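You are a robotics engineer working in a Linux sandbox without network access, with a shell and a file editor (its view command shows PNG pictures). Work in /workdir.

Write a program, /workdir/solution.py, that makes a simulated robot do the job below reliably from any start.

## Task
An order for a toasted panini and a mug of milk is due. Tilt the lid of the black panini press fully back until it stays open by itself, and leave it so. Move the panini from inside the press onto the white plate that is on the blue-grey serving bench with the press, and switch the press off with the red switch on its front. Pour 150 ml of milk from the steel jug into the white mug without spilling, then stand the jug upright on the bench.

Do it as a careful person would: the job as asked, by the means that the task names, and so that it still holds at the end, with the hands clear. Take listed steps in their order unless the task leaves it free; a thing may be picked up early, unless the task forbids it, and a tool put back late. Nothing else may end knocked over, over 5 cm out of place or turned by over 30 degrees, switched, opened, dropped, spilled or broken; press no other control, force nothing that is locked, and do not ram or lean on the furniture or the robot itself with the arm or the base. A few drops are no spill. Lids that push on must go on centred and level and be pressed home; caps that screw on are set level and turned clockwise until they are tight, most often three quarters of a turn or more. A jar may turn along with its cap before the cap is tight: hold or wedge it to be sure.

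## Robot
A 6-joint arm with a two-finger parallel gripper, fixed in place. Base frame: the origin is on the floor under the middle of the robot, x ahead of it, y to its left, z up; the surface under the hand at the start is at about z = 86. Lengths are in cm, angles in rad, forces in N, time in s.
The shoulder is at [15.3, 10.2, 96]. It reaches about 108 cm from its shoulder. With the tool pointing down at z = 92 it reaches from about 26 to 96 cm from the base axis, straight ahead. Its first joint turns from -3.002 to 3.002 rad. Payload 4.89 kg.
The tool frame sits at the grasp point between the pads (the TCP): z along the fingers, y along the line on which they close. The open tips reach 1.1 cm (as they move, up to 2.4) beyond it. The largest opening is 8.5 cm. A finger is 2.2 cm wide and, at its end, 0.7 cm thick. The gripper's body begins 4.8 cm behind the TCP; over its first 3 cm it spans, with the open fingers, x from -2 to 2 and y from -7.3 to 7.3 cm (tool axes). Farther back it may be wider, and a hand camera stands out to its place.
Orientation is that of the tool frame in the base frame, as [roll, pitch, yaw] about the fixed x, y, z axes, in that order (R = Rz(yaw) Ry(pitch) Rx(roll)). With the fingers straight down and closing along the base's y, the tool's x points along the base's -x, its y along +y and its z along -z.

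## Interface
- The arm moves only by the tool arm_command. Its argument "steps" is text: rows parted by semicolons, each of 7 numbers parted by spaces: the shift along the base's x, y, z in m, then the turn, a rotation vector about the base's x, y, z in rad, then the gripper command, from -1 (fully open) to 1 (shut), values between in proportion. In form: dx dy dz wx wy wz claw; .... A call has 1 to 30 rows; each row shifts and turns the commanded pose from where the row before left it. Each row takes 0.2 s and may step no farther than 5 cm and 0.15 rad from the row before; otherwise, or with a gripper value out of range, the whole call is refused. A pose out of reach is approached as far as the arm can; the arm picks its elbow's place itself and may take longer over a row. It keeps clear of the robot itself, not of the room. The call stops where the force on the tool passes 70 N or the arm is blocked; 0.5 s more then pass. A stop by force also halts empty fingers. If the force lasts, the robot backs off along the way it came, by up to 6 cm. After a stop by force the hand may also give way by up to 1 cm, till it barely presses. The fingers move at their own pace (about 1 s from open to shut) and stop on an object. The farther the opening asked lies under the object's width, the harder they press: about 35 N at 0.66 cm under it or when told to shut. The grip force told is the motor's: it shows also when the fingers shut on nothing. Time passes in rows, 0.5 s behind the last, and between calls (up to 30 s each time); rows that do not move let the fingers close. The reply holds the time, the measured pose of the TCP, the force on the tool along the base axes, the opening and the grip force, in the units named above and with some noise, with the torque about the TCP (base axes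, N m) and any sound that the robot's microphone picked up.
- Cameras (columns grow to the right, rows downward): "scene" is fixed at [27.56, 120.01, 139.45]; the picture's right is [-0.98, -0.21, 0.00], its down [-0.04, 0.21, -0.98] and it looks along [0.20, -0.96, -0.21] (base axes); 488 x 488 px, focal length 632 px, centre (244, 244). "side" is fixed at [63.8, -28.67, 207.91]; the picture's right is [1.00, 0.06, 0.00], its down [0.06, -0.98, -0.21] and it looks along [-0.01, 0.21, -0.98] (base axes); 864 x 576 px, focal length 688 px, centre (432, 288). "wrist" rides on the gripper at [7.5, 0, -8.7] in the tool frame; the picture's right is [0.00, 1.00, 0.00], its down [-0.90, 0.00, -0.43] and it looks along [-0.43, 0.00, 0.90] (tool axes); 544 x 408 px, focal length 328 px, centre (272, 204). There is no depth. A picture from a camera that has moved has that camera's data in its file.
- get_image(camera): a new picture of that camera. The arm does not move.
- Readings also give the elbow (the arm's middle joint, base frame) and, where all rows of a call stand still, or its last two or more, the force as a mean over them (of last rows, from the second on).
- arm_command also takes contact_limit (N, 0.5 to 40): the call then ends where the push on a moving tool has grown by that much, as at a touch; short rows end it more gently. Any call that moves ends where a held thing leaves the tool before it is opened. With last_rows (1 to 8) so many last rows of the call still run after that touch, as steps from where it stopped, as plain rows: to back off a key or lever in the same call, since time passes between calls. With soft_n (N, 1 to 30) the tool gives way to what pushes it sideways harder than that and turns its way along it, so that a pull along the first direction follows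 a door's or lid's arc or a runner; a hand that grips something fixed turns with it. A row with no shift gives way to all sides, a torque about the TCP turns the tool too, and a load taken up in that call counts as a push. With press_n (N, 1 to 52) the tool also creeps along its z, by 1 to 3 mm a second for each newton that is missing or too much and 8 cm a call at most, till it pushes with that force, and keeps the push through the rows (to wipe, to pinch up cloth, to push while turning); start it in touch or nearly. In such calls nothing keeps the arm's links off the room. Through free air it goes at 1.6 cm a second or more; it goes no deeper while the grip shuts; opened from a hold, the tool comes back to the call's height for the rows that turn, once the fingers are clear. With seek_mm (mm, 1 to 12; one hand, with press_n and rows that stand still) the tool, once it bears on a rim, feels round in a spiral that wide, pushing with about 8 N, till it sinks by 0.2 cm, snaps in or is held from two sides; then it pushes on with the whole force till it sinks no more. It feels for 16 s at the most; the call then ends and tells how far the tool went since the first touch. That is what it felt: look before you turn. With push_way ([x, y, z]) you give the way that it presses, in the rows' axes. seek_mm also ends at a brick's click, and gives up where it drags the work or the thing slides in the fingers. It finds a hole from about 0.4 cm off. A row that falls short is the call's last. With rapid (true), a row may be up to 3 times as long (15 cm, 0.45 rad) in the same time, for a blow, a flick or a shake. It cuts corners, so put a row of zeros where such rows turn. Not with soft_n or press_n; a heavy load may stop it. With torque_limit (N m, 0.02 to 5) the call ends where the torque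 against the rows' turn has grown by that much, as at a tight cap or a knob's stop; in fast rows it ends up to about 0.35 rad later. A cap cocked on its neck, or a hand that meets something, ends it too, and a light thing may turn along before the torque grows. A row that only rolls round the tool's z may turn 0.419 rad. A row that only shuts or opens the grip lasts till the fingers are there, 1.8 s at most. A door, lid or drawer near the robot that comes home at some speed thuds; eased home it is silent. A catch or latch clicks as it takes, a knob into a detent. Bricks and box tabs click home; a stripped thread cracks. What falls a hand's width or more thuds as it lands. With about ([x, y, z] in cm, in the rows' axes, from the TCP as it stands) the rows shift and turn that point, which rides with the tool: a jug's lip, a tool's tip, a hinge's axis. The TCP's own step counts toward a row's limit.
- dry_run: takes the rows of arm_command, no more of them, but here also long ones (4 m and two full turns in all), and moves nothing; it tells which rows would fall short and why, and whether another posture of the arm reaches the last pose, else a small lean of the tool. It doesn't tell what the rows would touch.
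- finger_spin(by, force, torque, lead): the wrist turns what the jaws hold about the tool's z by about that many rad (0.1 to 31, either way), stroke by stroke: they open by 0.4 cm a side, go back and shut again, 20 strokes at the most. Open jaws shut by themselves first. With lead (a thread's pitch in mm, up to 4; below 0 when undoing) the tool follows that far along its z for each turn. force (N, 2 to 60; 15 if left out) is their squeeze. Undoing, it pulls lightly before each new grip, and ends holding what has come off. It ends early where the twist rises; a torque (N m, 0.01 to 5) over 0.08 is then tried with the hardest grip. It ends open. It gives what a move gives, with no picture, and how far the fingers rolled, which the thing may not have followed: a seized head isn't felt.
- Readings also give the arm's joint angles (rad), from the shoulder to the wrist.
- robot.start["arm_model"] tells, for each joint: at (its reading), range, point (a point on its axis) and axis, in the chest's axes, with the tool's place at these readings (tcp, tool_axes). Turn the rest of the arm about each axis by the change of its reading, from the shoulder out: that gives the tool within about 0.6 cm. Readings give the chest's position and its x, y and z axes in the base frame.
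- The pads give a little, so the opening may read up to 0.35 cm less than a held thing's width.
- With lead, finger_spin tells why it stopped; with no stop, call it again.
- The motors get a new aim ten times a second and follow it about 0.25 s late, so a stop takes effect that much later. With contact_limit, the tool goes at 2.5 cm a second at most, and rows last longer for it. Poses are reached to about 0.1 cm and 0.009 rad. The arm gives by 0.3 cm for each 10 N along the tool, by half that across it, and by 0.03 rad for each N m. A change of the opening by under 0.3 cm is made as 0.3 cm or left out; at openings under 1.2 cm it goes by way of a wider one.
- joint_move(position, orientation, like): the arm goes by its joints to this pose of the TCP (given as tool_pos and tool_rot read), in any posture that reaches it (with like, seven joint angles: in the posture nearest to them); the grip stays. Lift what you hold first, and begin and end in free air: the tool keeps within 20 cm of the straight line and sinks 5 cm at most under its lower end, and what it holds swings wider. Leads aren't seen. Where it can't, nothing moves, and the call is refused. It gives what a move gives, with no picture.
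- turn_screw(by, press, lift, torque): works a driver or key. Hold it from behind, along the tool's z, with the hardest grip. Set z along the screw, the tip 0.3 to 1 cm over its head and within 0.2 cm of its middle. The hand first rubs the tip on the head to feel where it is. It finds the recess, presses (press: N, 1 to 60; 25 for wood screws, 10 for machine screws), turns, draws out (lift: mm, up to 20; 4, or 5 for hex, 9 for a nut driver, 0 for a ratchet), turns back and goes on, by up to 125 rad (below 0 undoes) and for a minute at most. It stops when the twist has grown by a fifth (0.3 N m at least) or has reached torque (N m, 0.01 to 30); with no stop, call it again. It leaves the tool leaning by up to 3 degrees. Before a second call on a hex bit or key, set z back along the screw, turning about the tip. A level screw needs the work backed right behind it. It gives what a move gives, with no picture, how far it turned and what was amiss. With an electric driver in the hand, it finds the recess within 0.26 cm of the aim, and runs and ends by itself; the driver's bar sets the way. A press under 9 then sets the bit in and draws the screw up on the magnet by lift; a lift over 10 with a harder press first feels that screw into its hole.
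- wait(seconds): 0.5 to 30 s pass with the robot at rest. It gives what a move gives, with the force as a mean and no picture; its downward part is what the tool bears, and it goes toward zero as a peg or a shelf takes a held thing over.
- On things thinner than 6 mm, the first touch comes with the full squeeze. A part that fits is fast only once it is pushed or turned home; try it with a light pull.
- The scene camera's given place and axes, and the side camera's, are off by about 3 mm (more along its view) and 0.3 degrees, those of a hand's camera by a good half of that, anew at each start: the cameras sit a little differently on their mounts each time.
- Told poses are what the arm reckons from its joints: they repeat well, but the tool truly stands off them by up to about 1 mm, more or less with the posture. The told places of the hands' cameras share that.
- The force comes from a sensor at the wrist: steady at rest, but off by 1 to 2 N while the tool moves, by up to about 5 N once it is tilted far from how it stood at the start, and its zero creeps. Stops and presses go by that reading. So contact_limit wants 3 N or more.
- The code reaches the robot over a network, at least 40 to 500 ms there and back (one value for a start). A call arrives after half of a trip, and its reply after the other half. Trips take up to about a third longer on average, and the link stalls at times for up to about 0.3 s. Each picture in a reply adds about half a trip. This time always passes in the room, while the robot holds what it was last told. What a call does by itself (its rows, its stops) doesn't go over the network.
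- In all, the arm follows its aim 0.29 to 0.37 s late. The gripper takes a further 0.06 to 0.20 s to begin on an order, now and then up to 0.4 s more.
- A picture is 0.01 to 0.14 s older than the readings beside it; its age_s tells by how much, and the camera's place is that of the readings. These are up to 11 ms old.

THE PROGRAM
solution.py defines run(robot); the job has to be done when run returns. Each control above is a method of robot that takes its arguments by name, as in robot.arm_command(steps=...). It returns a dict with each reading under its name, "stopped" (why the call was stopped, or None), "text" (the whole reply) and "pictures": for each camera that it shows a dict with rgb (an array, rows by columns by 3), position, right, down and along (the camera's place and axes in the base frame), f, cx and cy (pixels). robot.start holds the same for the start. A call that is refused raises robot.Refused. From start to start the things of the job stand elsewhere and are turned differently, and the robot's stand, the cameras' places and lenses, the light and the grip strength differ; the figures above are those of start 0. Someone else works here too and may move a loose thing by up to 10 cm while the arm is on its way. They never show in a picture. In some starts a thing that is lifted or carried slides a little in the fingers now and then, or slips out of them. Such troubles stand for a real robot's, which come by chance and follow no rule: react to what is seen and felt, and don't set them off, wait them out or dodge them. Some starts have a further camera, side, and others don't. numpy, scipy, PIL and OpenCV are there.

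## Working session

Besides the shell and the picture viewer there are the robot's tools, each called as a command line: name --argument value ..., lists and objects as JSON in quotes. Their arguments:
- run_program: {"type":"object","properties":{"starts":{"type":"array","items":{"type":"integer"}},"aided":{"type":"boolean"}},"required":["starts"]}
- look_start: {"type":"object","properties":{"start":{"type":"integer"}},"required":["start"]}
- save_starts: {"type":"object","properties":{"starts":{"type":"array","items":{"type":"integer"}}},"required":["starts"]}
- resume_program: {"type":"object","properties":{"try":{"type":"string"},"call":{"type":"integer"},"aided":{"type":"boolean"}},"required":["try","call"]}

Start 0 reads:
clock: 0.0
tool_pos: [37.31, -10.59, 136.82]
tool_rot: [-3.141, 0.0, 3.14]
force: [0.0, 0.0, 0.0]
torque: [0.0, 0.0, 0.0]
width: 8.51
grip_force: 0.1
joint angles: [-0.744, -0.257, 0.0, 1.171, 0.915, 1.571, -0.742]
elbow: [-1.52, 7.81, 137.1]
chest position: [0.03, -0.01, 95.99]
chest axes: [[1.0, -0.0002, 0.0], [0.0002, 1.0, 0.0], [0.0, 0.0, 1.0]]
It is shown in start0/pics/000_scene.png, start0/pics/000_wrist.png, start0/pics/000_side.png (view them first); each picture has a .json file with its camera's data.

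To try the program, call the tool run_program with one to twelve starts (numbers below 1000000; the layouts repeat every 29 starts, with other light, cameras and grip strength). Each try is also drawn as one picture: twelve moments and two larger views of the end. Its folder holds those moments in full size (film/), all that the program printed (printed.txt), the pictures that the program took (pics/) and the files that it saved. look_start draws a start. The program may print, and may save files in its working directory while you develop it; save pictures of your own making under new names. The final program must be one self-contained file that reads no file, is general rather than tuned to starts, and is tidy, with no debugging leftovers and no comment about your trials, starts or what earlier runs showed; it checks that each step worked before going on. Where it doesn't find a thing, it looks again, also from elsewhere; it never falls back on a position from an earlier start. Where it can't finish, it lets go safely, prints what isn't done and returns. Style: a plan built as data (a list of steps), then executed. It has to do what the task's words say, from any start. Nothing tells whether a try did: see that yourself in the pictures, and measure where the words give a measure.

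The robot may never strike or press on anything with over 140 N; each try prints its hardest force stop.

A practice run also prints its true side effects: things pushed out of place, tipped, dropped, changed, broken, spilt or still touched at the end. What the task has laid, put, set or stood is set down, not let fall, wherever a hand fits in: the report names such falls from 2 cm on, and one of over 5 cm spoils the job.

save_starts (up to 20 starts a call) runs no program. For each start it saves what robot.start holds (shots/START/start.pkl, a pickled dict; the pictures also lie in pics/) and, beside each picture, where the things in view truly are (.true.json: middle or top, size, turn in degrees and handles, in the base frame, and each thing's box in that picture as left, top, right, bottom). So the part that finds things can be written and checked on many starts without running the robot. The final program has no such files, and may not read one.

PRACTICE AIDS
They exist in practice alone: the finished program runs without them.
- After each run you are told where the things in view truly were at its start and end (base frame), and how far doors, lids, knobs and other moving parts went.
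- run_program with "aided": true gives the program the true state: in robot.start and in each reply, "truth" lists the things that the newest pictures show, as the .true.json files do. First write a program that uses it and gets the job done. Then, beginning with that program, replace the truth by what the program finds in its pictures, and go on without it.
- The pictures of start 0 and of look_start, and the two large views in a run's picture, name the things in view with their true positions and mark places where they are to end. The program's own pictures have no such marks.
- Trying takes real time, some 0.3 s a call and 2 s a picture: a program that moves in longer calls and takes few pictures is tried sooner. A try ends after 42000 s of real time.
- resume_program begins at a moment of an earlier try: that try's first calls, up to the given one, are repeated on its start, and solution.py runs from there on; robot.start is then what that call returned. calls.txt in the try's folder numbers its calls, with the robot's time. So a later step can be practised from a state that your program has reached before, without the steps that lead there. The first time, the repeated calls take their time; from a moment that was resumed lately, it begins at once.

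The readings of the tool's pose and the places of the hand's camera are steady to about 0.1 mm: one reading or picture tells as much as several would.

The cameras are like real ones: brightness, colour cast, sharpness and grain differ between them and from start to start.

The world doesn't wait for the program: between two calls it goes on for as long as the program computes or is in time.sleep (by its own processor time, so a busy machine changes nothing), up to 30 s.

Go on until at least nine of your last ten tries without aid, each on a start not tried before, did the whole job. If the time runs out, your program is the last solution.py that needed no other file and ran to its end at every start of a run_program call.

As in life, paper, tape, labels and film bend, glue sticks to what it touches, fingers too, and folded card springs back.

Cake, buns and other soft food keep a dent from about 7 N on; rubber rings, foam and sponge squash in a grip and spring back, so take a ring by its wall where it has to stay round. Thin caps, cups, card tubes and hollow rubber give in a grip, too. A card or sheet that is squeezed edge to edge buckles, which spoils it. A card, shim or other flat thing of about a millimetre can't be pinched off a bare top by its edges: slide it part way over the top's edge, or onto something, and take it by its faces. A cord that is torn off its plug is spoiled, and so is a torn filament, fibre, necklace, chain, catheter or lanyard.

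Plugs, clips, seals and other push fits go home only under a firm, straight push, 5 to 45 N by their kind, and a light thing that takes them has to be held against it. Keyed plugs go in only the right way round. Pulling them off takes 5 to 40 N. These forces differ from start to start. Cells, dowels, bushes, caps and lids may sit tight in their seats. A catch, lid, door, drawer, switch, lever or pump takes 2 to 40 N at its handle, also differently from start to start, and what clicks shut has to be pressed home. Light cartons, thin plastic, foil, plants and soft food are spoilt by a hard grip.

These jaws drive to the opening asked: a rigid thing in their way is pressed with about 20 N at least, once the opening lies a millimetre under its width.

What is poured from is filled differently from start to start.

```bash
cd /workdir; ls -laR . | head -50; cat start0/pics/*.json; nproc; python3 -c "import cv2,numpy,scipy;print(cv2.__version__,numpy.__version__,scipy.__version__)"
```

```text
.:
total 16
drwxr-xr-x  4 agent agent 4096 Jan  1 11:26 .
drwxr-xr-x 22 root  root  4096 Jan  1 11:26 ..
drwxr-xr-x  2 agent agent 4096 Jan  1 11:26 pics
drwxr-xr-x  3 agent agent 4096 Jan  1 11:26 start0

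./pics:
total 8
drwxr-xr-x 2 agent agent 4096 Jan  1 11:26 .
drwxr-xr-x 4 agent agent 4096 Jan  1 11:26 ..

./start0:
total 12
drwxr-xr-x 3 agent agent 4096 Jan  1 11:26 .
drwxr-xr-x 4 agent agent 4096 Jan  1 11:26 ..
drwxr-xr-x 2 agent agent 4096 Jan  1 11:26 pics

./start0/pics:
total 1360
drwxr-xr-x 2 agent agent   4096 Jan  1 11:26 .
drwxr-xr-x 3 agent agent   4096 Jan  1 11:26 ..
-rw-r--r-- 1 agent agent    198 Jan  1  1970 000_scene.json
-rw-r--r-- 1 agent agent 416983 Jan  1  1970 000_scene.png
-rw-r--r-- 1 agent agent    195 Jan  1  1970 000_side.json
-rw-r--r-- 1 agent agent 633126 Jan  1  1970 000_side.png
-rw-r--r-- 1 agent agent    194 Jan  1  1970 000_wrist.json
-rw-r--r-- 1 agent agent 316843 Jan  1  1970 000_wrist.png
{"position": [27.56, 120.01, 139.45], "right": [-0.9778, -0.2095, 0.0], "down": [-0.0441, 0.2058, -0.9776], "along": [0.2048, -0.9559, -0.2105], "f": 632.2, "cx": 244.0, "cy": 244.0, "age_s": 0.031}{"position": [63.8, -28.67, 207.91], "right": [0.9982, 0.0607, 0.0], "down": [0.0593, -0.9758, -0.2107], "along": [-0.0128, 0.2103, -0.9776], "f": 688.2, "cx": 432.0, "cy": 288.0, "age_s": 0.029}{"position": [29.93, -10.63, 145.57], "right": [0.0007, 1.0, 0.0005], "down": [0.9026, -0.0008, 0.4304], "along": [0.4304, 0.0002, -0.9026], "f": 327.7, "cx": 272.0, "cy": 204.0, "age_s": 0.014}2
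4.12.0 2.3.5 1.16.1
```

View /workdir/start0/pics/000_scene.png

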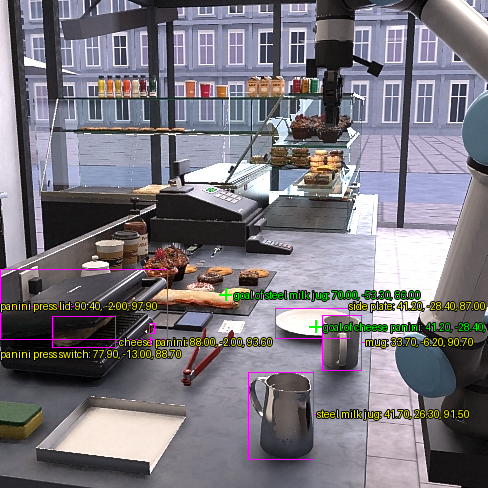

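View /workdir/start0/pics/000_wrist.png

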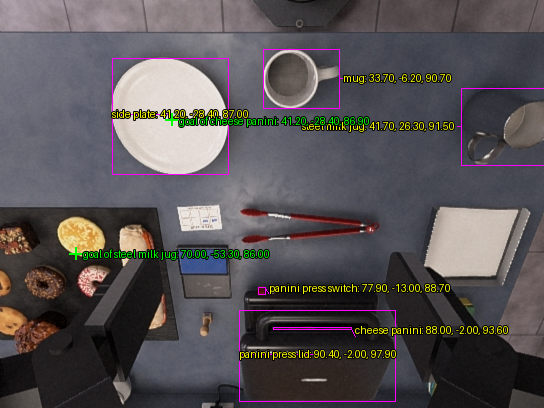

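View /workdir/start0/pics/000_side.png

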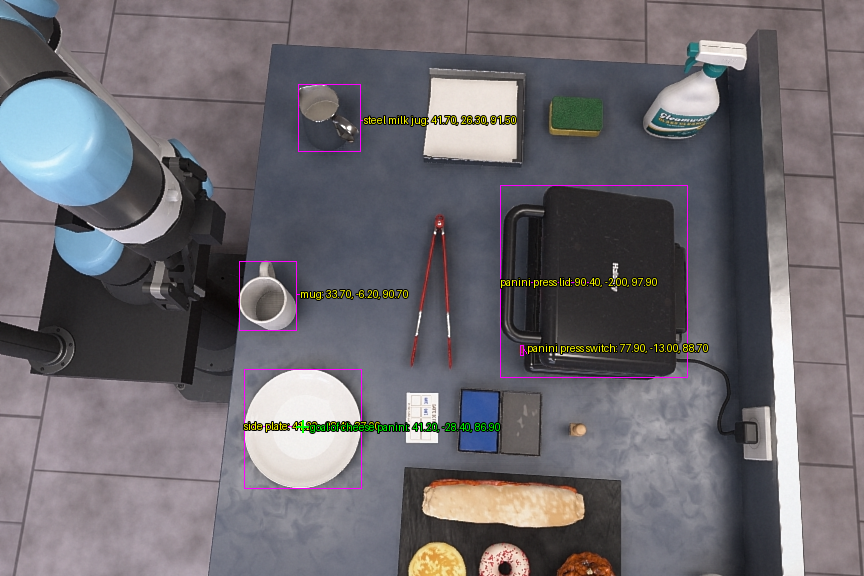

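save_starts --starts '[0,1,2,3,4,5,6,7,8,9,10,11,12,13,14,15,16,17,18,19]'

```text
shots/0: start.pkl, pics/000_scene.true.json, pics/000_wrist.true.json, pics/000_side.true.json
shots/1: start.pkl, pics/000_scene.true.json, pics/000_wrist.true.json, pics/000_side.true.json
shots/2: start.pkl, pics/000_scene.true.json, pics/000_wrist.true.json, pics/000_side.true.json
shots/3: start.pkl, pics/000_scene.true.json, pics/000_wrist.true.json, pics/000_side.true.json
shots/4: start.pkl, pics/000_scene.true.json, pics/000_wrist.true.json, pics/000_side.true.json
shots/5: start.pkl, pics/000_scene.true.json, pics/000_wrist.true.json, pics/000_side.true.json
shots/6: start.pkl, pics/000_scene.true.json, pics/000_wrist.true.json, pics/000_side.true.json
shots/7: start.pkl, pics/000_scene.true.json, pics/000_wrist.true.json, pics/000_side.true.json
shots/8: start.pkl, pics/000_scene.true.json, pics/000_wrist.true.json, pics/000_side.true.json
shots/9: start.pkl, pics/000_scene.true.json, pics/000_wrist.true.json, pics/000_side.true.json
shots/10: start.pkl, pics/000_scene.true.json, pics/000_wrist.true.json, pics/000_side.true.json
shots/11: start.pkl, pics/000_scene.true.json, pics/000_wrist.true.json, pics/000_side.true.json
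shots/12: start.pkl, pics/000_scene.true.json, pics/000_wrist.true.json, pics/000_side.true.json
shots/13: start.pkl, pics/000_scene.true.json, pics/000_wrist.true.json, pics/000_side.true.json
shots/14: start.pkl, pics/000_scene.true.json, pics/000_wrist.true.json, pics/000_side.true.json
shots/15: start.pkl, pics/000_scene.true.json, pics/000_wrist.true.json, pics/000_side.true.json
shots/16: start.pkl, pics/000_scene.true.json, pics/000_wrist.true.json, pics/000_side.true.json
shots/17: start.pkl, pics/000_scene.true.json, pics/000_wrist.true.json, pics/000_side.true.json
shots/18: start.pkl, pics/000_scene.true.json, pics/000_wrist.true.json, pics/000_side.true.json
shots/19: start.pkl, pics/000_scene.true.json, pics/000_wrist.true.json, pics/000_side.true.json
```

```bash
cd /workdir; ls shots/0 shots/0/pics; cat shots/0/pics/000_side.true.json; echo; python3 -c "
import pickle
d=pickle.load(open('shots/0/start.pkl','rb'))
for k,v in d.items():
    if k=='pictures':
        for c,p in v.items(): print(c,{a:(b if a!='rgb' else b.shape) for a,b in p.items()})
    else: print(k,v)
"
```

```text
shots/0:
pics
start.pkl

shots/0/pics:
000_scene.json
000_scene.png
000_scene.true.json
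000_side.json
000_side.png
000_side.true.json
000_wrist.json
000_wrist.png
000_wrist.true.json
{"time_s": 0.0, "things": [{"name": "panini press lid", "centre": [90.4, -2.0, 97.9], "handles": [[74.1, -2.0, 100.5]], "moves": "turns", "axis": [0.0, 1.0, 0.0], "pivot": [103.3, -2.0, 93.1], "now": 11.5, "shut_open": [0.0, 100.0], "box": [500, 185, 687, 377]}, {"name": "cheese panini", "centre": [88.0, -2.0, 93.6], "size": [6.3, 26.8, 3.7], "yaw": 0.0, "tilt": 0, "foot_top_z": [91.8, 95.5]}, {"name": "side plate", "centre": [41.2, -28.4, 87.0], "size": [20.0, 19.7, 2.0], "yaw": 139.0, "tilt": 0, "foot_top_z": [86.0, 88.0], "box": [244, 369, 361, 488]}, {"name": "panini press switch", "centre": [77.9, -13.0, 88.7], "handles": [[77.8, -13.0, 88.0]], "moves": "turns", "axis": [0.0, -1.0, 0.0], "pivot": [78.0, -13.0, 88.8], "now": 7.0, "shut_open": [-7.0, 7.0], "box": [520, 345, 523, 355]}, {"name": "steel milk jug", "centre": [41.7, 26.3, 91.5], "size": [12.5, 8.6, 11.0], "yaw": -33.0, "tilt": 0, "foot_top_z": [86.0, 97.0], "handles": [[46.8, 23.0, 93.0]], "box": [298, 84, 360, 151]}, {"name": "mug", "centre": [33.7, -6.2, 90.7], "size": [11.6, 7.8, 9.5], "yaw": 98.0, "tilt": 0, "foot_top_z": [86.0, 95.5], "handles": [[32.9, -0.9, 91.5]], "box": [239, 261, 296, 330]}, {"name": "serving bench", "top": [70.0, -53.3, 86.0], "size": [190.5, 80.0], "yaw": -90.0}]}
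stopped None
text clock: 0.0
tool_pos: [37.31, -10.59, 136.82]
tool_rot: [-3.141, 0.0, 3.14]
force: [0.0, 0.0, 0.0]
torque: [0.0, 0.0, 0.0]
width: 8.51
grip_force: 0.1
joint angles: [-0.744, -0.257, 0.0, 1.171, 0.915, 1.571, -0.742]
elbow: [-1.52, 7.81, 137.1]
chest position: [0.03, -0.01, 95.99]
chest axes: [[1.0, -0.0002, 0.0], [0.0002, 1.0, 0.0], [0.0, 0.0, 1.0]]
clock 0.0
tool_pos [37.31, -10.59, 136.82]
tool_rot [-3.141, 0.0, 3.14]
force [0.0, 0.0, 0.0]
torque [0.0, 0.0, 0.0]
width 8.51
grip_force 0.1
joint angles [-0.744, -0.257, 0.0, 1.171, 0.915, 1.571, -0.742]
elbow [-1.52, 7.81, 137.1]
chest position [0.03, -0.01, 95.99]
chest axes [[1.0, -0.0002, 0.0], [0.0002, 1.0, 0.0], [0.0, 0.0, 1.0]]
scene {'position': array([ 27.56, 120.01, 139.45]), 'right': array([-0.9778, -0.2095,  0.    ]), 'down': array([-0.0441,  0.2058, -0.9776]), 'along': array([ 0.2048, -0.9559, -0.2105]), 'f': 632.2, 'cx': 244.0, 'cy': 244.0, 'age_s': 0.031, 'rgb': (488, 488, 3)}
wrist {'position': array([ 29.93, -10.63, 145.57]), 'right': array([7.e-04, 1.e+00, 5.e-04]), 'down': array([ 9.026e-01, -8.000e-04,  4.304e-01]), 'along': array([ 4.304e-01,  2.000e-04, -9.026e-01]), 'f': 327.7, 'cx': 272.0, 'cy': 204.0, 'age_s': 0.014, 'rgb': (408, 544, 3)}
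side {'position': array([ 63.8 , -28.67, 207.91]), 'right': array([0.9982, 0.0607, 0.    ]), 'down': array([ 0.0593, -0.9758, -0.2107]), 'along': array([-0.0128,  0.2103, -0.9776]), 'f': 688.2, 'cx': 432.0, 'cy': 288.0, 'age_s': 0.029, 'rgb': (576, 864, 3)}
arm_model {'at': [-0.74299, -0.25726, 0.0, 1.17164, 0.91385, 1.57115, -0.74229], 'range': [[-2.96706, 2.96706], [-1.65806, 1.95477], [0.0, 0.0], [0.03491, 2.86234], [-1.15192, 4.76475], [-2.96706, 2.96706], [-3.05433, 3.05433]], 'point': [[6.0, 0.0, 0.0], [15.34, 10.16, 0.0], [15.34, 10.16, 0.0], [-1.49, 7.83, 41.1], [21.38, -13.17, 65.03], [29.97, -3.82, 65.03], [37.33, -10.59, 55.02]], 'axis': [[0.0, 0.0, 1.0], [0.6765, 0.7364, 0.0], [0.0, 0.0, 0.0], [0.6765, 0.7364, 0.0], [-0.6765, -0.7364, 0.0], [-0.7364, 0.6765, 0.0005], [-0.0005, 0.0001, -1.0]], 'slides': [False, False, False, False, False, False, False], 'tcp': [37.32, -10.58, 40.82], 'tool_axes': [[-1.0, 0.0008, 0.0005], [0.0008, 1.0, 0.0001], [-0.0005, 0.0001, -1.0]]}
```

save_starts --starts '[20,21,22,23,24,25,26,27,28,29,30,31,32,33,34,35,36,37,38,39]'

```text
shots/20: start.pkl, pics/000_scene.true.json, pics/000_wrist.true.json, pics/000_side.true.json
shots/21: start.pkl, pics/000_scene.true.json, pics/000_wrist.true.json, pics/000_side.true.json
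shots/22: start.pkl, pics/000_scene.true.json, pics/000_wrist.true.json, pics/000_side.true.json
shots/23: start.pkl, pics/000_scene.true.json, pics/000_wrist.true.json, pics/000_side.true.json
shots/24: start.pkl, pics/000_scene.true.json, pics/000_wrist.true.json, pics/000_side.true.json
shots/25: start.pkl, pics/000_scene.true.json, pics/000_wrist.true.json, pics/000_side.true.json
shots/26: start.pkl, pics/000_scene.true.json, pics/000_wrist.true.json, pics/000_side.true.json
shots/27: start.pkl, pics/000_scene.true.json, pics/000_wrist.true.json, pics/000_side.true.json
shots/28: start.pkl, pics/000_scene.true.json, pics/000_wrist.true.json, pics/000_side.true.json
shots/29: start.pkl, pics/000_scene.true.json, pics/000_wrist.true.json, pics/000_side.true.json
shots/30: start.pkl, pics/000_scene.true.json, pics/000_wrist.true.json, pics/000_side.true.json
shots/31: start.pkl, pics/000_scene.true.json, pics/000_wrist.true.json, pics/000_side.true.json
shots/32: start.pkl, pics/000_scene.true.json, pics/000_wrist.true.json, pics/000_side.true.json
shots/33: start.pkl, pics/000_scene.true.json, pics/000_wrist.true.json, pics/000_side.true.json
shots/34: start.pkl, pics/000_scene.true.json, pics/000_wrist.true.json, pics/000_side.true.json
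shots/35: start.pkl, pics/000_scene.true.json, pics/000_wrist.true.json, pics/000_side.true.json
shots/36: start.pkl, pics/000_scene.true.json, pics/000_wrist.true.json, pics/000_side.true.json
shots/37: start.pkl, pics/000_scene.true.json, pics/000_wrist.true.json, pics/000_side.true.json
shots/38: start.pkl, pics/000_scene.true.json, pics/000_wrist.true.json, pics/000_side.true.json
shots/39: start.pkl, pics/000_scene.true.json, pics/000_wrist.true.json, pics/000_side.true.json
```

```bash
cd /workdir; cat > summ.py <<'E'
import pickle,json,glob,os,numpy as np
for s in sorted(int(x) for x in os.listdir('shots')):
    d=pickle.load(open(f'shots/{s}/start.pkl','rb'))
    T={}
    for f in glob.glob(f'shots/{s}/pics/*.true.json'):
        for t in json.load(open(f))['things']: T[t['name']]=t
    print(s,list(d['pictures']),d['tool_pos'],d['tool_rot'],d['chest position'],d['chest axes'][0], d['joint angles'])
    for n,t in sorted(T.items()):
        print('    ',n,{k:v for k,v in t.items() if k not in('name','box','moves','tilt')})
E
python3 summ.py | head -130
```

```text
0 ['scene', 'wrist', 'side'] [37.31, -10.59, 136.82] [-3.141, 0.0, 3.14] [0.03, -0.01, 95.99] [1.0, -0.0002, 0.0] [-0.744, -0.257, 0.0, 1.171, 0.915, 1.571, -0.742]
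     cheese panini {'centre': [88.0, -2.0, 93.6], 'size': [6.3, 26.8, 3.7], 'yaw': 0.0, 'foot_top_z': [91.8, 95.5]}
     mug {'centre': [33.7, -6.2, 90.7], 'size': [11.6, 7.8, 9.5], 'yaw': 98.0, 'foot_top_z': [86.0, 95.5], 'handles': [[32.9, -0.9, 91.5]]}
     panini press lid {'centre': [90.4, -2.0, 97.9], 'handles': [[74.1, -2.0, 100.5]], 'axis': [0.0, 1.0, 0.0], 'pivot': [103.3, -2.0, 93.1], 'now': 11.5, 'shut_open': [0.0, 100.0]}
     panini press switch {'centre': [77.9, -13.0, 88.7], 'handles': [[77.8, -13.0, 88.0]], 'axis': [0.0, -1.0, 0.0], 'pivot': [78.0, -13.0, 88.8], 'now': 7.0, 'shut_open': [-7.0, 7.0]}
     serving bench {'top': [70.0, -53.3, 86.0], 'size': [190.5, 80.0], 'yaw': -90.0}
     side plate {'centre': [41.2, -28.4, 87.0], 'size': [20.0, 19.7, 2.0], 'yaw': 139.0, 'foot_top_z': [86.0, 88.0]}
     steel milk jug {'centre': [41.7, 26.3, 91.5], 'size': [12.5, 8.6, 11.0], 'yaw': -33.0, 'foot_top_z': [86.0, 97.0], 'handles': [[46.8, 23.0, 93.0]]}
1 ['scene', 'wrist', 'side'] [34.93, 16.91, 138.37] [3.142, 0.0, -3.141] [-0.02, -0.01, 96.0] [1.0, -0.0002, 0.0] [0.117, -0.223, 0.0, 1.098, 0.876, 1.571, 0.117]
     cheese panini {'centre': [88.0, -7.0, 93.6], 'size': [6.3, 26.8, 3.7], 'yaw': 0.0, 'foot_top_z': [91.8, 95.5]}
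     mug {'centre': [50.5, -0.5, 90.7], 'size': [11.6, 7.8, 9.5], 'yaw': 57.0, 'foot_top_z': [86.0, 95.5], 'handles': [[53.4, 4.0, 91.5]]}
     panini press lid {'centre': [90.4, -7.0, 97.9], 'handles': [[74.1, -7.0, 100.5]], 'axis': [0.0, 1.0, 0.0], 'pivot': [103.3, -7.0, 93.1], 'now': 11.5, 'shut_open': [0.0, 100.0]}
     panini press switch {'centre': [77.9, -18.0, 88.7], 'handles': [[77.8, -18.0, 88.0]], 'axis': [0.0, -1.0, 0.0], 'pivot': [78.0, -18.0, 88.8], 'now': 7.0, 'shut_open': [-7.0, 7.0]}
     serving bench {'top': [70.0, -58.3, 86.0], 'size': [190.5, 80.0], 'yaw': -90.0}
     side plate {'centre': [38.5, -29.1, 87.0], 'size': [20.0, 19.7, 2.0], 'yaw': -95.0, 'foot_top_z': [86.0, 88.0]}
     steel milk jug {'centre': [38.9, 15.4, 91.5], 'size': [12.5, 8.6, 11.0], 'yaw': -145.0, 'foot_top_z': [86.0, 97.0], 'handles': [[33.9, 11.9, 93.0]]}
2 ['scene', 'wrist', 'side'] [33.18, -20.15, 142.79] [-3.141, 0.0, -3.141] [-0.02, -0.01, 96.01] [1.0, -0.0002, 0.0] [-1.045, -0.127, 0.0, 0.871, 0.742, 1.571, -1.045]
     cheese panini {'centre': [88.0, -7.0, 93.6], 'size': [6.3, 26.8, 3.7], 'yaw': 0.0, 'foot_top_z': [91.8, 95.5]}
     mug {'centre': [44.2, 0.0, 90.7], 'size': [11.6, 7.8, 9.5], 'yaw': 92.0, 'foot_top_z': [86.0, 95.5], 'handles': [[44.0, 5.3, 91.5]]}
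     panini press lid {'centre': [90.4, -7.0, 97.9], 'handles': [[74.1, -7.0, 100.5]], 'axis': [0.0, 1.0, 0.0], 'pivot': [103.3, -7.0, 93.1], 'now': 11.5, 'shut_open': [0.0, 100.0]}
     panini press switch {'centre': [77.9, -18.0, 88.7], 'handles': [[77.8, -18.0, 88.0]], 'axis': [0.0, -1.0, 0.0], 'pivot': [78.0, -18.0, 88.8], 'now': 7.0, 'shut_open': [-7.0, 7.0]}
     serving bench {'top': [70.0, -58.3, 86.0], 'size': [190.5, 80.0], 'yaw': -90.0}
     side plate {'centre': [43.5, -29.8, 87.0], 'size': [20.0, 19.7, 2.0], 'yaw': 134.0, 'foot_top_z': [86.0, 88.0]}
     steel milk jug {'centre': [35.2, 15.6, 91.5], 'size': [12.5, 8.6, 11.0], 'yaw': -26.0, 'foot_top_z': [86.0, 97.0], 'handles': [[40.7, 12.9, 93.0]]}
3 ['scene', 'wrist', 'side'] [26.94, -39.01, 132.86] [3.141, 0.0, 3.141] [0.02, 0.01, 95.99] [1.0, 0.0, 0.0] [-1.386, -0.054, 0.0, 1.129, 1.075, 1.571, -1.386]
     cheese panini {'centre': [88.0, -12.0, 93.6], 'size': [6.3, 26.8, 3.7], 'yaw': 0.0, 'foot_top_z': [91.8, 95.5]}
     mug {'centre': [44.9, -10.0, 90.7], 'size': [11.6, 7.8, 9.5], 'yaw': -23.0, 'foot_top_z': [86.0, 95.5], 'handles': [[49.8, -12.0, 91.5]]}
     panini press lid {'centre': [90.4, -12.0, 97.9], 'handles': [[74.1, -12.0, 100.5]], 'axis': [0.0, 1.0, 0.0], 'pivot': [103.4, -12.0, 93.1], 'now': 11.5, 'shut_open': [0.0, 100.0]}
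     panini press switch {'centre': [77.9, -23.0, 88.7], 'handles': [[77.8, -23.0, 88.0]], 'axis': [0.0, -1.0, 0.0], 'pivot': [78.1, -23.0, 88.8], 'now': 7.0, 'shut_open': [-7.0, 7.0]}
     serving bench {'top': [70.0, -63.3, 86.0], 'size': [190.5, 80.0], 'yaw': -90.0}
     side plate {'centre': [46.4, -30.6, 87.0], 'size': [20.0, 19.7, 2.0], 'yaw': 1.0, 'foot_top_z': [86.0, 88.0]}
     steel milk jug {'centre': [52.0, 28.7, 91.5], 'size': [12.5, 8.6, 11.0], 'yaw': -95.0, 'foot_top_z': [86.0, 97.0], 'handles': [[51.5, 22.6, 93.0]]}
4 ['scene', 'wrist', 'side'] [33.74, -19.16, 132.87] [3.141, 0.0, 3.141] [-0.01, 0.01, 96.01] [1.0, -0.0002, 0.0] [-1.014, -0.298, 0.0, 1.321, 1.023, 1.571, -1.012]
     cheese panini {'centre': [93.0, -12.0, 93.6], 'size': [6.3, 26.8, 3.7], 'yaw': 0.0, 'foot_top_z': [91.8, 95.5]}
     mug {'centre': [58.4, -32.5, 90.7], 'size': [11.6, 7.8, 9.5], 'yaw': -80.0, 'foot_top_z': [86.0, 95.5], 'handles': [[59.3, -37.8, 91.5]]}
     panini press lid {'centre': [95.4, -12.0, 97.9], 'handles': [[79.1, -12.0, 100.5]], 'axis': [0.0, 1.0, 0.0], 'pivot': [108.3, -12.0, 93.1], 'now': 11.5, 'shut_open': [0.0, 100.0]}
     panini press switch {'centre': [82.9, -23.0, 88.7], 'handles': [[82.8, -23.0, 88.0]], 'axis': [0.0, -1.0, 0.0], 'pivot': [83.0, -23.0, 88.8], 'now': 7.0, 'shut_open': [-7.0, 7.0]}
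     serving bench {'top': [75.0, -63.3, 86.0], 'size': [190.5, 80.0], 'yaw': -90.0}
     side plate {'centre': [40.6, -35.0, 87.0], 'size': [20.0, 19.7, 2.0], 'yaw': 91.0, 'foot_top_z': [86.0, 88.0]}
     steel milk jug {'centre': [54.3, 13.8, 91.5], 'size': [12.5, 8.6, 11.0], 'yaw': -113.0, 'foot_top_z': [86.0, 97.0], 'handles': [[51.9, 8.2, 93.0]]}
5 ['scene', 'wrist', 'side'] [34.36, 32.71, 132.87] [3.141, 0.0, -3.141] [0.01, 0.0, 96.0] [1.0, 0.0, 0.0] [0.541, -0.079, 0.0, 1.152, 1.075, 1.571, 0.543]
     cheese panini {'centre': [88.0, -2.0, 93.6], 'size': [6.3, 26.8, 3.7], 'yaw': 0.0, 'foot_top_z': [91.8, 95.5]}
     mug {'centre': [33.3, 12.7, 90.7], 'size': [11.6, 7.8, 9.5], 'yaw': -146.0, 'foot_top_z': [86.0, 95.5], 'handles': [[28.9, 9.7, 91.5]]}
     panini press lid {'centre': [90.4, -2.0, 97.9], 'handles': [[74.1, -2.0, 100.5]], 'axis': [0.0, 1.0, 0.0], 'pivot': [103.4, -2.0, 93.1], 'now': 11.5, 'shut_open': [0.0, 100.0]}
     panini press switch {'centre': [77.9, -13.0, 88.7], 'handles': [[77.8, -13.0, 88.0]], 'axis': [0.0, -1.0, 0.0], 'pivot': [78.1, -13.0, 88.8], 'now': 7.0, 'shut_open': [-7.0, 7.0]}
     serving bench {'top': [70.0, -53.3, 86.0], 'size': [190.5, 80.0], 'yaw': -90.0}
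     side plate {'centre': [45.4, -29.3, 87.0], 'size': [20.0, 19.7, 2.0], 'yaw': -12.0, 'foot_top_z': [86.0, 88.0]}
     steel milk jug {'centre': [45.4, 33.4, 91.5], 'size': [12.5, 8.6, 11.0], 'yaw': 27.0, 'foot_top_z': [86.0, 97.0], 'handles': [[50.8, 36.2, 93.0]]}
6 ['scene', 'wrist', 'side'] [34.94, 16.92, 132.86] [-3.141, 0.002, -3.141] [-0.01, -0.0, 96.01] [1.0, -0.0002, 0.0] [0.119, -0.304, 0.0, 1.325, 1.021, 1.571, 0.117]
     cheese panini {'centre': [88.0, -2.0, 93.6], 'size': [6.3, 26.8, 3.7], 'yaw': 0.0, 'foot_top_z': [91.8, 95.5]}
     mug {'centre': [40.7, -8.4, 90.7], 'size': [11.6, 7.8, 9.5], 'yaw': 168.0, 'foot_top_z': [86.0, 95.5], 'handles': [[35.5, -7.3, 91.5]]}
     panini press lid {'centre': [90.4, -2.0, 97.9], 'handles': [[74.1, -2.0, 100.5]], 'axis': [0.0, 1.0, 0.0], 'pivot': [103.3, -2.0, 93.1], 'now': 11.5, 'shut_open': [0.0, 100.0]}
     panini press switch {'centre': [77.9, -13.0, 88.7], 'handles': [[77.8, -13.0, 88.0]], 'axis': [0.0, -1.0, 0.0], 'pivot': [78.0, -13.0, 88.8], 'now': 7.0, 'shut_open': [-7.0, 7.0]}
     serving bench {'top': [70.0, -53.3, 86.0], 'size': [190.5, 80.0], 'yaw': -90.0}
     side plate {'centre': [40.6, -28.9, 87.0], 'size': [20.0, 19.7, 2.0], 'yaw': 129.0, 'foot_top_z': [86.0, 88.0]}
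     steel milk jug {'centre': [41.1, 22.7, 91.5], 'size': [12.5, 8.6, 11.0], 'yaw': -93.0, 'foot_top_z': [86.0, 97.0], 'handles': [[40.7, 16.6, 93.0]]}
7 ['scene', 'wrist', 'side'] [38.28, 5.91, 132.9] [3.142, 0.0, -3.142] [0.01, 0.01, 96.0] [1.0, -0.0002, 0.0] [-0.239, -0.319, 0.0, 1.332, 1.014, 1.571, -0.239]
     cheese panini {'centre': [88.0, -7.0, 93.6], 'size': [6.3, 26.8, 3.7], 'yaw': 0.0, 'foot_top_z': [91.8, 95.5]}
     mug {'centre': [36.8, -4.3, 90.7], 'size': [11.6, 7.8, 9.5], 'yaw': -151.0, 'foot_top_z': [86.0, 95.5], 'handles': [[32.2, -6.9, 91.5]]}
     panini press lid {'centre': [90.4, -7.0, 97.9], 'handles': [[74.1, -7.0, 100.5]], 'axis': [0.0, 1.0, 0.0], 'pivot': [103.3, -7.0, 93.1], 'now': 11.5, 'shut_open': [0.0, 100.0]}
     panini press switch {'centre': [77.9, -18.0, 88.7], 'handles': [[77.8, -18.0, 88.0]], 'axis': [0.0, -1.0, 0.0], 'pivot': [78.0, -18.0, 88.8], 'now': 7.0, 'shut_open': [-7.0, 7.0]}
     serving bench {'top': [70.0, -58.3, 86.0], 'size': [190.5, 80.0], 'yaw': -90.0}
     side plate {'centre': [38.6, -29.6, 87.0], 'size': [20.0, 19.7, 2.0], 'yaw': 15.0, 'foot_top_z': [86.0, 88.0]}
     steel milk jug {'centre': [33.1, 18.7, 91.5], 'size': [12.5, 8.6, 11.0], 'yaw': 113.0, 'foot_top_z': [86.0, 97.0], 'handles': [[30.7, 24.2, 93.0]]}
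8 ['scene', 'wrist', 'side'] [32.39, -21.41, 132.88] [-3.142, 0.0, -3.141] [-0.0, 0.01, 96.0] [1.0, -0.0002, 0.0] [-1.087, -0.293, 0.0, 1.318, 1.025, 1.571, -1.086]
     cheese panini {'centre': [83.0, -12.0, 93.6], 'size': [6.3, 26.8, 3.7], 'yaw': 0.0, 'foot_top_z': [91.8, 95.5]}
     mug {'centre': [30.4, -16.9, 90.7], 'size': [11.6, 7.8, 9.5], 'yaw': -79.0, 'foot_top_z': [86.0, 95.5], 'handles': [[31.5, -22.1, 91.5]]}
     panini press lid {'centre': [85.4, -12.0, 97.9], 'handles': [[69.1, -12.0, 100.5]], 'axis': [0.0, 1.0, 0.0], 'pivot': [98.3, -12.0, 93.1], 'now': 11.5, 'shut_open': [0.0, 100.0]}
     panini press switch {'centre': [72.9, -23.0, 88.7], 'handles': [[72.8, -23.0, 88.0]], 'axis': [0.0, -1.0, 0.0], 'pivot': [73.0, -23.0, 88.8], 'now': 7.0, 'shut_open': [-7.0, 7.0]}
     serving bench {'top': [65.0, -63.3, 86.0], 'size': [190.5, 80.0], 'yaw': -90.0}
     side plate {'centre': [31.1, -36.8, 87.0], 'size': [20.0, 19.7, 2.0], 'yaw': -84.0, 'foot_top_z': [86.0, 88.0]}
     steel milk jug {'centre': [40.7, 4.0, 91.5], 'size': [12.5, 8.6, 11.0], 'yaw': 59.0, 'foot_top_z': [86.0, 97.0], 'handles': [[43.9, 9.3, 93.0]]}
9 ['scene', 'wrist', 'side'] [38.02, -7.56, 136.5] [3.14, -0.002, -3.14] [0.0, -0.01, 96.01] [1.0, -0.0002, 0.0] [-0.651, -0.265, 0.0, 1.187, 0.92, 1.571, -0.653]
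     cheese panini {'centre': [88.0, -7.0, 93.6], 'size': [6.3, 26.8, 3.7], 'yaw': 0.0, 'foot_top_z': [91.8, 95.5]}
     mug {'centre': [35.6, -11.1, 90.7], 'size': [11.6, 7.8, 9.5], 'yaw': -56.0, 'foot_top_z': [86.0, 95.5], 'handles': [[38.6, -15.5, 91.5]]}
     panini press lid {'centre': [90.4, -7.0, 97.9], 'handles': [[74.1, -7.0, 100.5]], 'axis': [0.0, 1.0, 0.0], 'pivot': [103.3, -7.0, 93.1], 'now': 11.5, 'shut_open': [0.0, 100.0]}
     panini press switch {'centre': [77.9, -18.0, 88.7], 'handles': [[77.8, -18.0, 88.0]], 'axis': [0.0, -1.0, 0.0], 'pivot': [78.0, -18.0, 88.8], 'now': 7.0, 'shut_open': [-7.0, 7.0]}
     serving bench {'top': [70.0, -58.3, 86.0], 'size': [190.5, 80.0], 'yaw': -90.0}
     side plate {'centre': [41.0, -32.5, 87.0], 'size': [20.0, 19.7, 2.0], 'yaw': -97.0, 'foot_top_z': [86.0, 88.0]}
     steel milk jug {'centre': [40.6, 10.4, 91.5], 'size': [12.5, 8.6, 11.0], 'yaw': -81.0, 'foot_top_z': [86.0, 97.0], 'handles': [[41.6, 4.4, 93.0]]}
10 ['scene', 'wrist', 'side'] [37.13, -11.15, 138.25] [3.141, 0.0, -3.141] [-0.0, -0.02, 96.01] [1.0, -0.0002, 0.0] [-0.761, -0.234, 0.0, 1.11, 0.876, 1.571, -0.759]
     cheese panini {'centre': [88.0, -12.0, 93.6], 'size': [6.3, 26.8, 3.7], 'yaw': 0.0, 'foot_top_z': [91.8, 95.5]}
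     mug {'centre': [43.8, -16.6, 90.7], 'size': [11.6, 7.8, 9.5], 'yaw': -57.0, 'foot_top_z': [86.0, 95.5], 'handles': [[46.7, -21.1, 91.5]]}
     panini press lid {'centre': [90.4, -12.0, 97.9], 'handles': [[74.1, -12.0, 100.5]], 'axis': [0.0, 1.0, 0.0], 'pivot': [103.3, -12.0, 93.1], 'now': 11.5, 'shut_open': [0.0, 100.0]}
     panini press switch {'centre': [77.9, -23.0, 88.7], 'handles': [[77.8, -23.0, 88.0]], 'axis': [0.0, -1.0, 0.0], 'pivot': [78.0, -23.0, 88.8], 'now': 7.0, 'shut_open': [-7.0, 7.0]}
     serving bench {'top': [70.0, -63.3, 86.0], 'size': [190.5, 80.0], 'yaw': -90.0}
     side plate {'centre': [46.1, -38.7, 87.0], 'size': [20.0, 19.7, 2.0], 'yaw': 106.0, 'foot_top_z': [86.0, 88.0]}
     steel milk jug {'centre': [42.0, 13.9, 91.5], 'size': [12.5, 8.6, 11.0], 'yaw': 156.0, 'foot_top_z': [86.0, 97.0], 'handles': [[36.4, 16.4, 93.0]]}
11 ['scene', 'wrist', 'side'] [23.63, -30.84, 138.86] [-3.142, 0.0, 3.142] [-0.0, 0.01, 95.99] [1.0, -0.0002, 0.0] [-1.438, -0.169, 0.0, 1.044, 0.874, 1.573, -1.438]
     cheese panini {'centre': [88.0, -12.0, 93.6], 'size': [6.3, 26.8, 3.7], 'yaw': 0.0, 'foot_top_z': [91.8, 95.5]}
     mug {'centre': [42.4, -4.4, 90.7], 'size': [11.6, 7.8, 9.5], 'yaw': -96.0, 'foot_top_z': [86.0, 95.5], 'handles': [[41.9, -9.7, 91.5]]}
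     panini press lid {'centre': [90.4, -12.0, 97.9], 'handles': [[74.1, -12.0, 100.5]], 'axis': [0.0, 1.0, 0.0], 'pivot': [103.3, -12.0, 93.1], 'now': 11.5, 'shut_open': [0.0, 100.0]}
     panini press switch {'centre': [77.9, -23.0, 88.7], 'handles': [[77.8, -23.0, 88.0]], 'axis': [0.0, -1.0, 0.0], 'pivot': [78.0, -23.0, 88.8], 'now': 7.0, 'shut_open': [-7.0, 7.0]}
     serving bench {'top': [70.0, -63.3, 86.0], 'size': [190.5, 80.0], 'yaw': -90.0}
     side plate {'centre': [38.7, -32.9, 87.0], 'size': [20.0, 19.7, 2.0], 'yaw': -1.0, 'foot_top_z': [86.0, 88.0]}
     steel milk jug {'centre': [47.2, 15.5, 91.5], 'size': [12.5, 8.6, 11.0], 'yaw': -147.0, 'foot_top_z': [86.0, 97.0], 'handles': [[42.1, 12.2, 93.0]]}
12 ['scene', 'wrist', 'side'] [38.64, -3.75, 132.88] [-3.142, 0.0, 3.14] [-0.01, -0.0, 96.0] [1.0, -0.0002, 0.0] [-0.534, -0.318, 0.0, 1.332, 1.016, 1.571, -0.532]
     cheese panini {'centre': [83.0, -7.0, 93.6], 'size': [6.3, 26.8, 3.7], 'yaw': 0.0, 'foot_top_z': [91.8, 95.5]}
     mug {'centre': [45.9, -0.5, 90.7], 'size': [11.6, 7.8, 9.5], 'yaw': -143.0, 'foot_top_z': [86.0, 95.5], 'handles': [[41.6, -3.8, 91.5]]}
     panini press lid {'centre': [85.4, -7.0, 97.9], 'handles': [[69.1, -7.0, 100.5]], 'axis': [0.0, 1.0, 0.0], 'pivot': [98.3, -7.0, 93.1], 'now': 11.5, 'shut_open': [0.0, 100.0]}
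     panini press switch {'centre': [72.9, -18.0, 88.7], 'handles': [[72.8, -18.0, 88.0]], 'axis': [0.0, -1.0, 0.0], 'pivot': [73.0, -18.0, 88.8], 'now': 7.0, 'shut_open': [-7.0, 7.0]}
     serving bench {'top': [65.0, -58.3, 86.0], 'size': [190.5, 80.0], 'yaw': -90.0}
     side plate {'centre': [37.3, -27.2, 87.0], 'size': [20.0, 19.7, 2.0], 'yaw': 178.0, 'foot_top_z': [86.0, 88.0]}
     steel milk jug {'centre': [41.0, 31.6, 91.5], 'size': [12.5, 8.6, 11.0], 'yaw': -11.0, 'foot_top_z': [86.0, 97.0], 'handles': [[47.0, 30.4, 93.0]]}
13 ['scene', 'wrist', 'side'] [33.41, -19.84, 132.8] [3.14, 0.0, -3.14] [-0.01, 0.01, 96.0] [1.0, -0.0002, 0.0] [-1.033, -0.295, 0.0, 1.319, 1.023, 1.571, -1.037]
     cheese panini {'centre': [88.0, -7.0, 93.6], 'size': [6.3, 26.8, 3.7], 'yaw': 0.0, 'foot_top_z': [91.8, 95.5]}
     mug {'centre': [42.9, -2.1, 90.7], 'size': [11.6, 7.8, 9.5], 'yaw': 6.0, 'foot_top_z': [86.0, 95.5], 'handles': [[48.2, -1.5, 91.5]]}
     panini press lid {'centre': [90.4, -7.0, 97.9], 'handles': [[74.1, -7.0, 100.5]], 'axis': [0.0, 1.0, 0.0], 'pivot': [103.3, -7.0, 93.1], 'now': 11.5, 'shut_open': [0.0, 100.0]}
     panini press switch {'centre': [77.9, -18.0, 88.7], 'handles': [[77.8, -18.0, 88.0]], 'axis': [0.0, -1.0, 0.0], 'pivot': [78.0, -18.0, 88.8], 'now': 7.0, 'shut_open': [-7.0, 7.0]}
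     serving bench {'top': [70.0, -58.3, 86.0], 'size': [190.5, 80.0], 'yaw': -90.0}
     side plate {'centre': [39.7, -22.0, 87.0], 'size': [20.0, 19.7, 2.0], 'yaw': -157.0, 'foot_top_z': [86.0, 88.0]}
     steel milk jug {'centre': [35.4, 15.9, 91.5], 'size': [12.5, 8.6, 11.0], 'yaw': 139.0, 'foot_top_z': [86.0, 97.0], 'handles': [[30.9, 19.9, 93.0]]}
14 ['scene', 'wrist', 'side'] [43.56, -5.31, 132.84] [3.14, 0.0, 3.14] [-0.01, 0.0, 95.98] [1.0, -0.0002, 0.0] [-0.503, -0.202, 0.0, 1.255, 1.052, 1.569, -0.501]
     cheese panini {'centre': [83.0, -12.0, 93.6], 'size': [6.3, 26.8, 3.7], 'yaw': 0.0, 'foot_top_z': [91.8, 95.5]}
     mug {'centre': [37.7, -6.9, 90.7], 'size': [11.6, 7.8, 9.5], 'yaw': -142.0, 'foot_top_z': [86.0, 95.5], 'handles': [[33.5, -10.2, 91.5]]}
     panini press lid {'centre': [85.4, -12.0, 97.9], 'handles': [[69.1, -12.0, 100.5]], 'axis': [0.0, 1.0, 0.0], 'pivot': [98.3, -12.0, 93.1], 'now': 11.5, 'shut_open': [0.0, 100.0]}
     panini press switch {'centre': [72.9, -23.0, 88.7], 'handles': [[72.8, -23.0, 88.0]], 'axis': [0.0, -1.0, 0.0], 'pivot': [73.0, -23.0, 88.8], 'now': 7.0, 'shut_open': [-7.0, 7.0]}
     serving bench {'top': [65.0, -63.3, 86.0], 'size': [190.5, 80.0], 'yaw': -90.0}
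     side plate {'centre': [39.5, -35.7, 87.0], 'size': [20.0, 19.7, 2.0], 'yaw': 16.0, 'foot_top_z': [86.0, 88.0]}
     steel milk jug {'centre': [35.3, 21.5, 91.5], 'size': [12.5, 8.6, 11.0], 'yaw': -119.0, 'foot_top_z': [86.0, 97.0], 'handles': [[32.4, 16.2, 93.0]]}
15 ['scene', 'wrist', 'side'] [38.02, -7.66, 136.37] [-3.142, 0.0, -3.141] [-0.01, 0.0, 95.99] [1.0, -0.0002, 0.0] [-0.654, -0.267, 0.0, 1.192, 0.925, 1.571, -0.654]
     cheese panini {'centre': [83.0, -7.0, 93.6], 'size': [6.3, 26.8, 3.7], 'yaw': 0.0, 'foot_top_z': [91.8, 95.5]}
     mug {'centre': [40.4, -1.3, 90.7], 'size': [11.6, 7.8, 9.5], 'yaw': -108.0, 'foot_top_z': [86.0, 95.5], 'handles': [[38.8, -6.4, 91.5]]}
     panini press lid {'centre': [85.4, -7.0, 97.9], 'handles': [[69.1, -7.0, 100.5]], 'axis': [0.0, 1.0, 0.0], 'pivot': [98.3, -7.0, 93.1], 'now': 11.5, 'shut_open': [0.0, 100.0]}
     panini press switch {'centre': [72.9, -18.0, 88.7], 'handles': [[72.8, -18.0, 88.0]], 'axis': [0.0, -1.0, 0.0], 'pivot': [73.0, -18.0, 88.8], 'now': 7.0, 'shut_open': [-7.0, 7.0]}
     serving bench {'top': [65.0, -58.3, 86.0], 'size': [190.5, 80.0], 'yaw': -90.0}
     side plate {'centre': [33.4, -26.6, 87.0], 'size': [20.0, 19.7, 2.0], 'yaw': 162.0, 'foot_top_z': [86.0, 88.0]}
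     steel milk jug {'centre': [28.3, 29.8, 91.5], 'size': [12.5, 8.6, 11.0], 'yaw': 93.0, 'foot_top_z': [86.0, 97.0], 'handles': [[27.9, 35.9, 93.0]]}
16 ['scene', 'wrist', 'side'] [32.73, -20.86, 135.05] [3.142, 0.0, -3.141] [0.01, -0.02, 95.99] [1.0, 0.0, 0.0] [-1.07, -0.265, 0.0, 1.232, 0.967, 1.571, -1.07]
     cheese panini {'centre': [88.0, -7.0, 93.6], 'size': [6.3, 26.8, 3.7], 'yaw': 0.0, 'foot_top_z': [91.8, 95.5]}Traceback (most recent call last):
  File "/workdir/summ.py", line 9, in <module>
    print('    ',n,{k:v for k,v in t.items() if k not in('name','box','moves','tilt')})
    ~~~~~^^^^^^^^^^^^^^^^^^^^^^^^^^^^^^^^^^^^^^^^^^^^^^^^^^^^^^^^^^^^^^^^^^^^^^^^^^^^^^
BrokenPipeError: [Errno 32] Broken pipe
```

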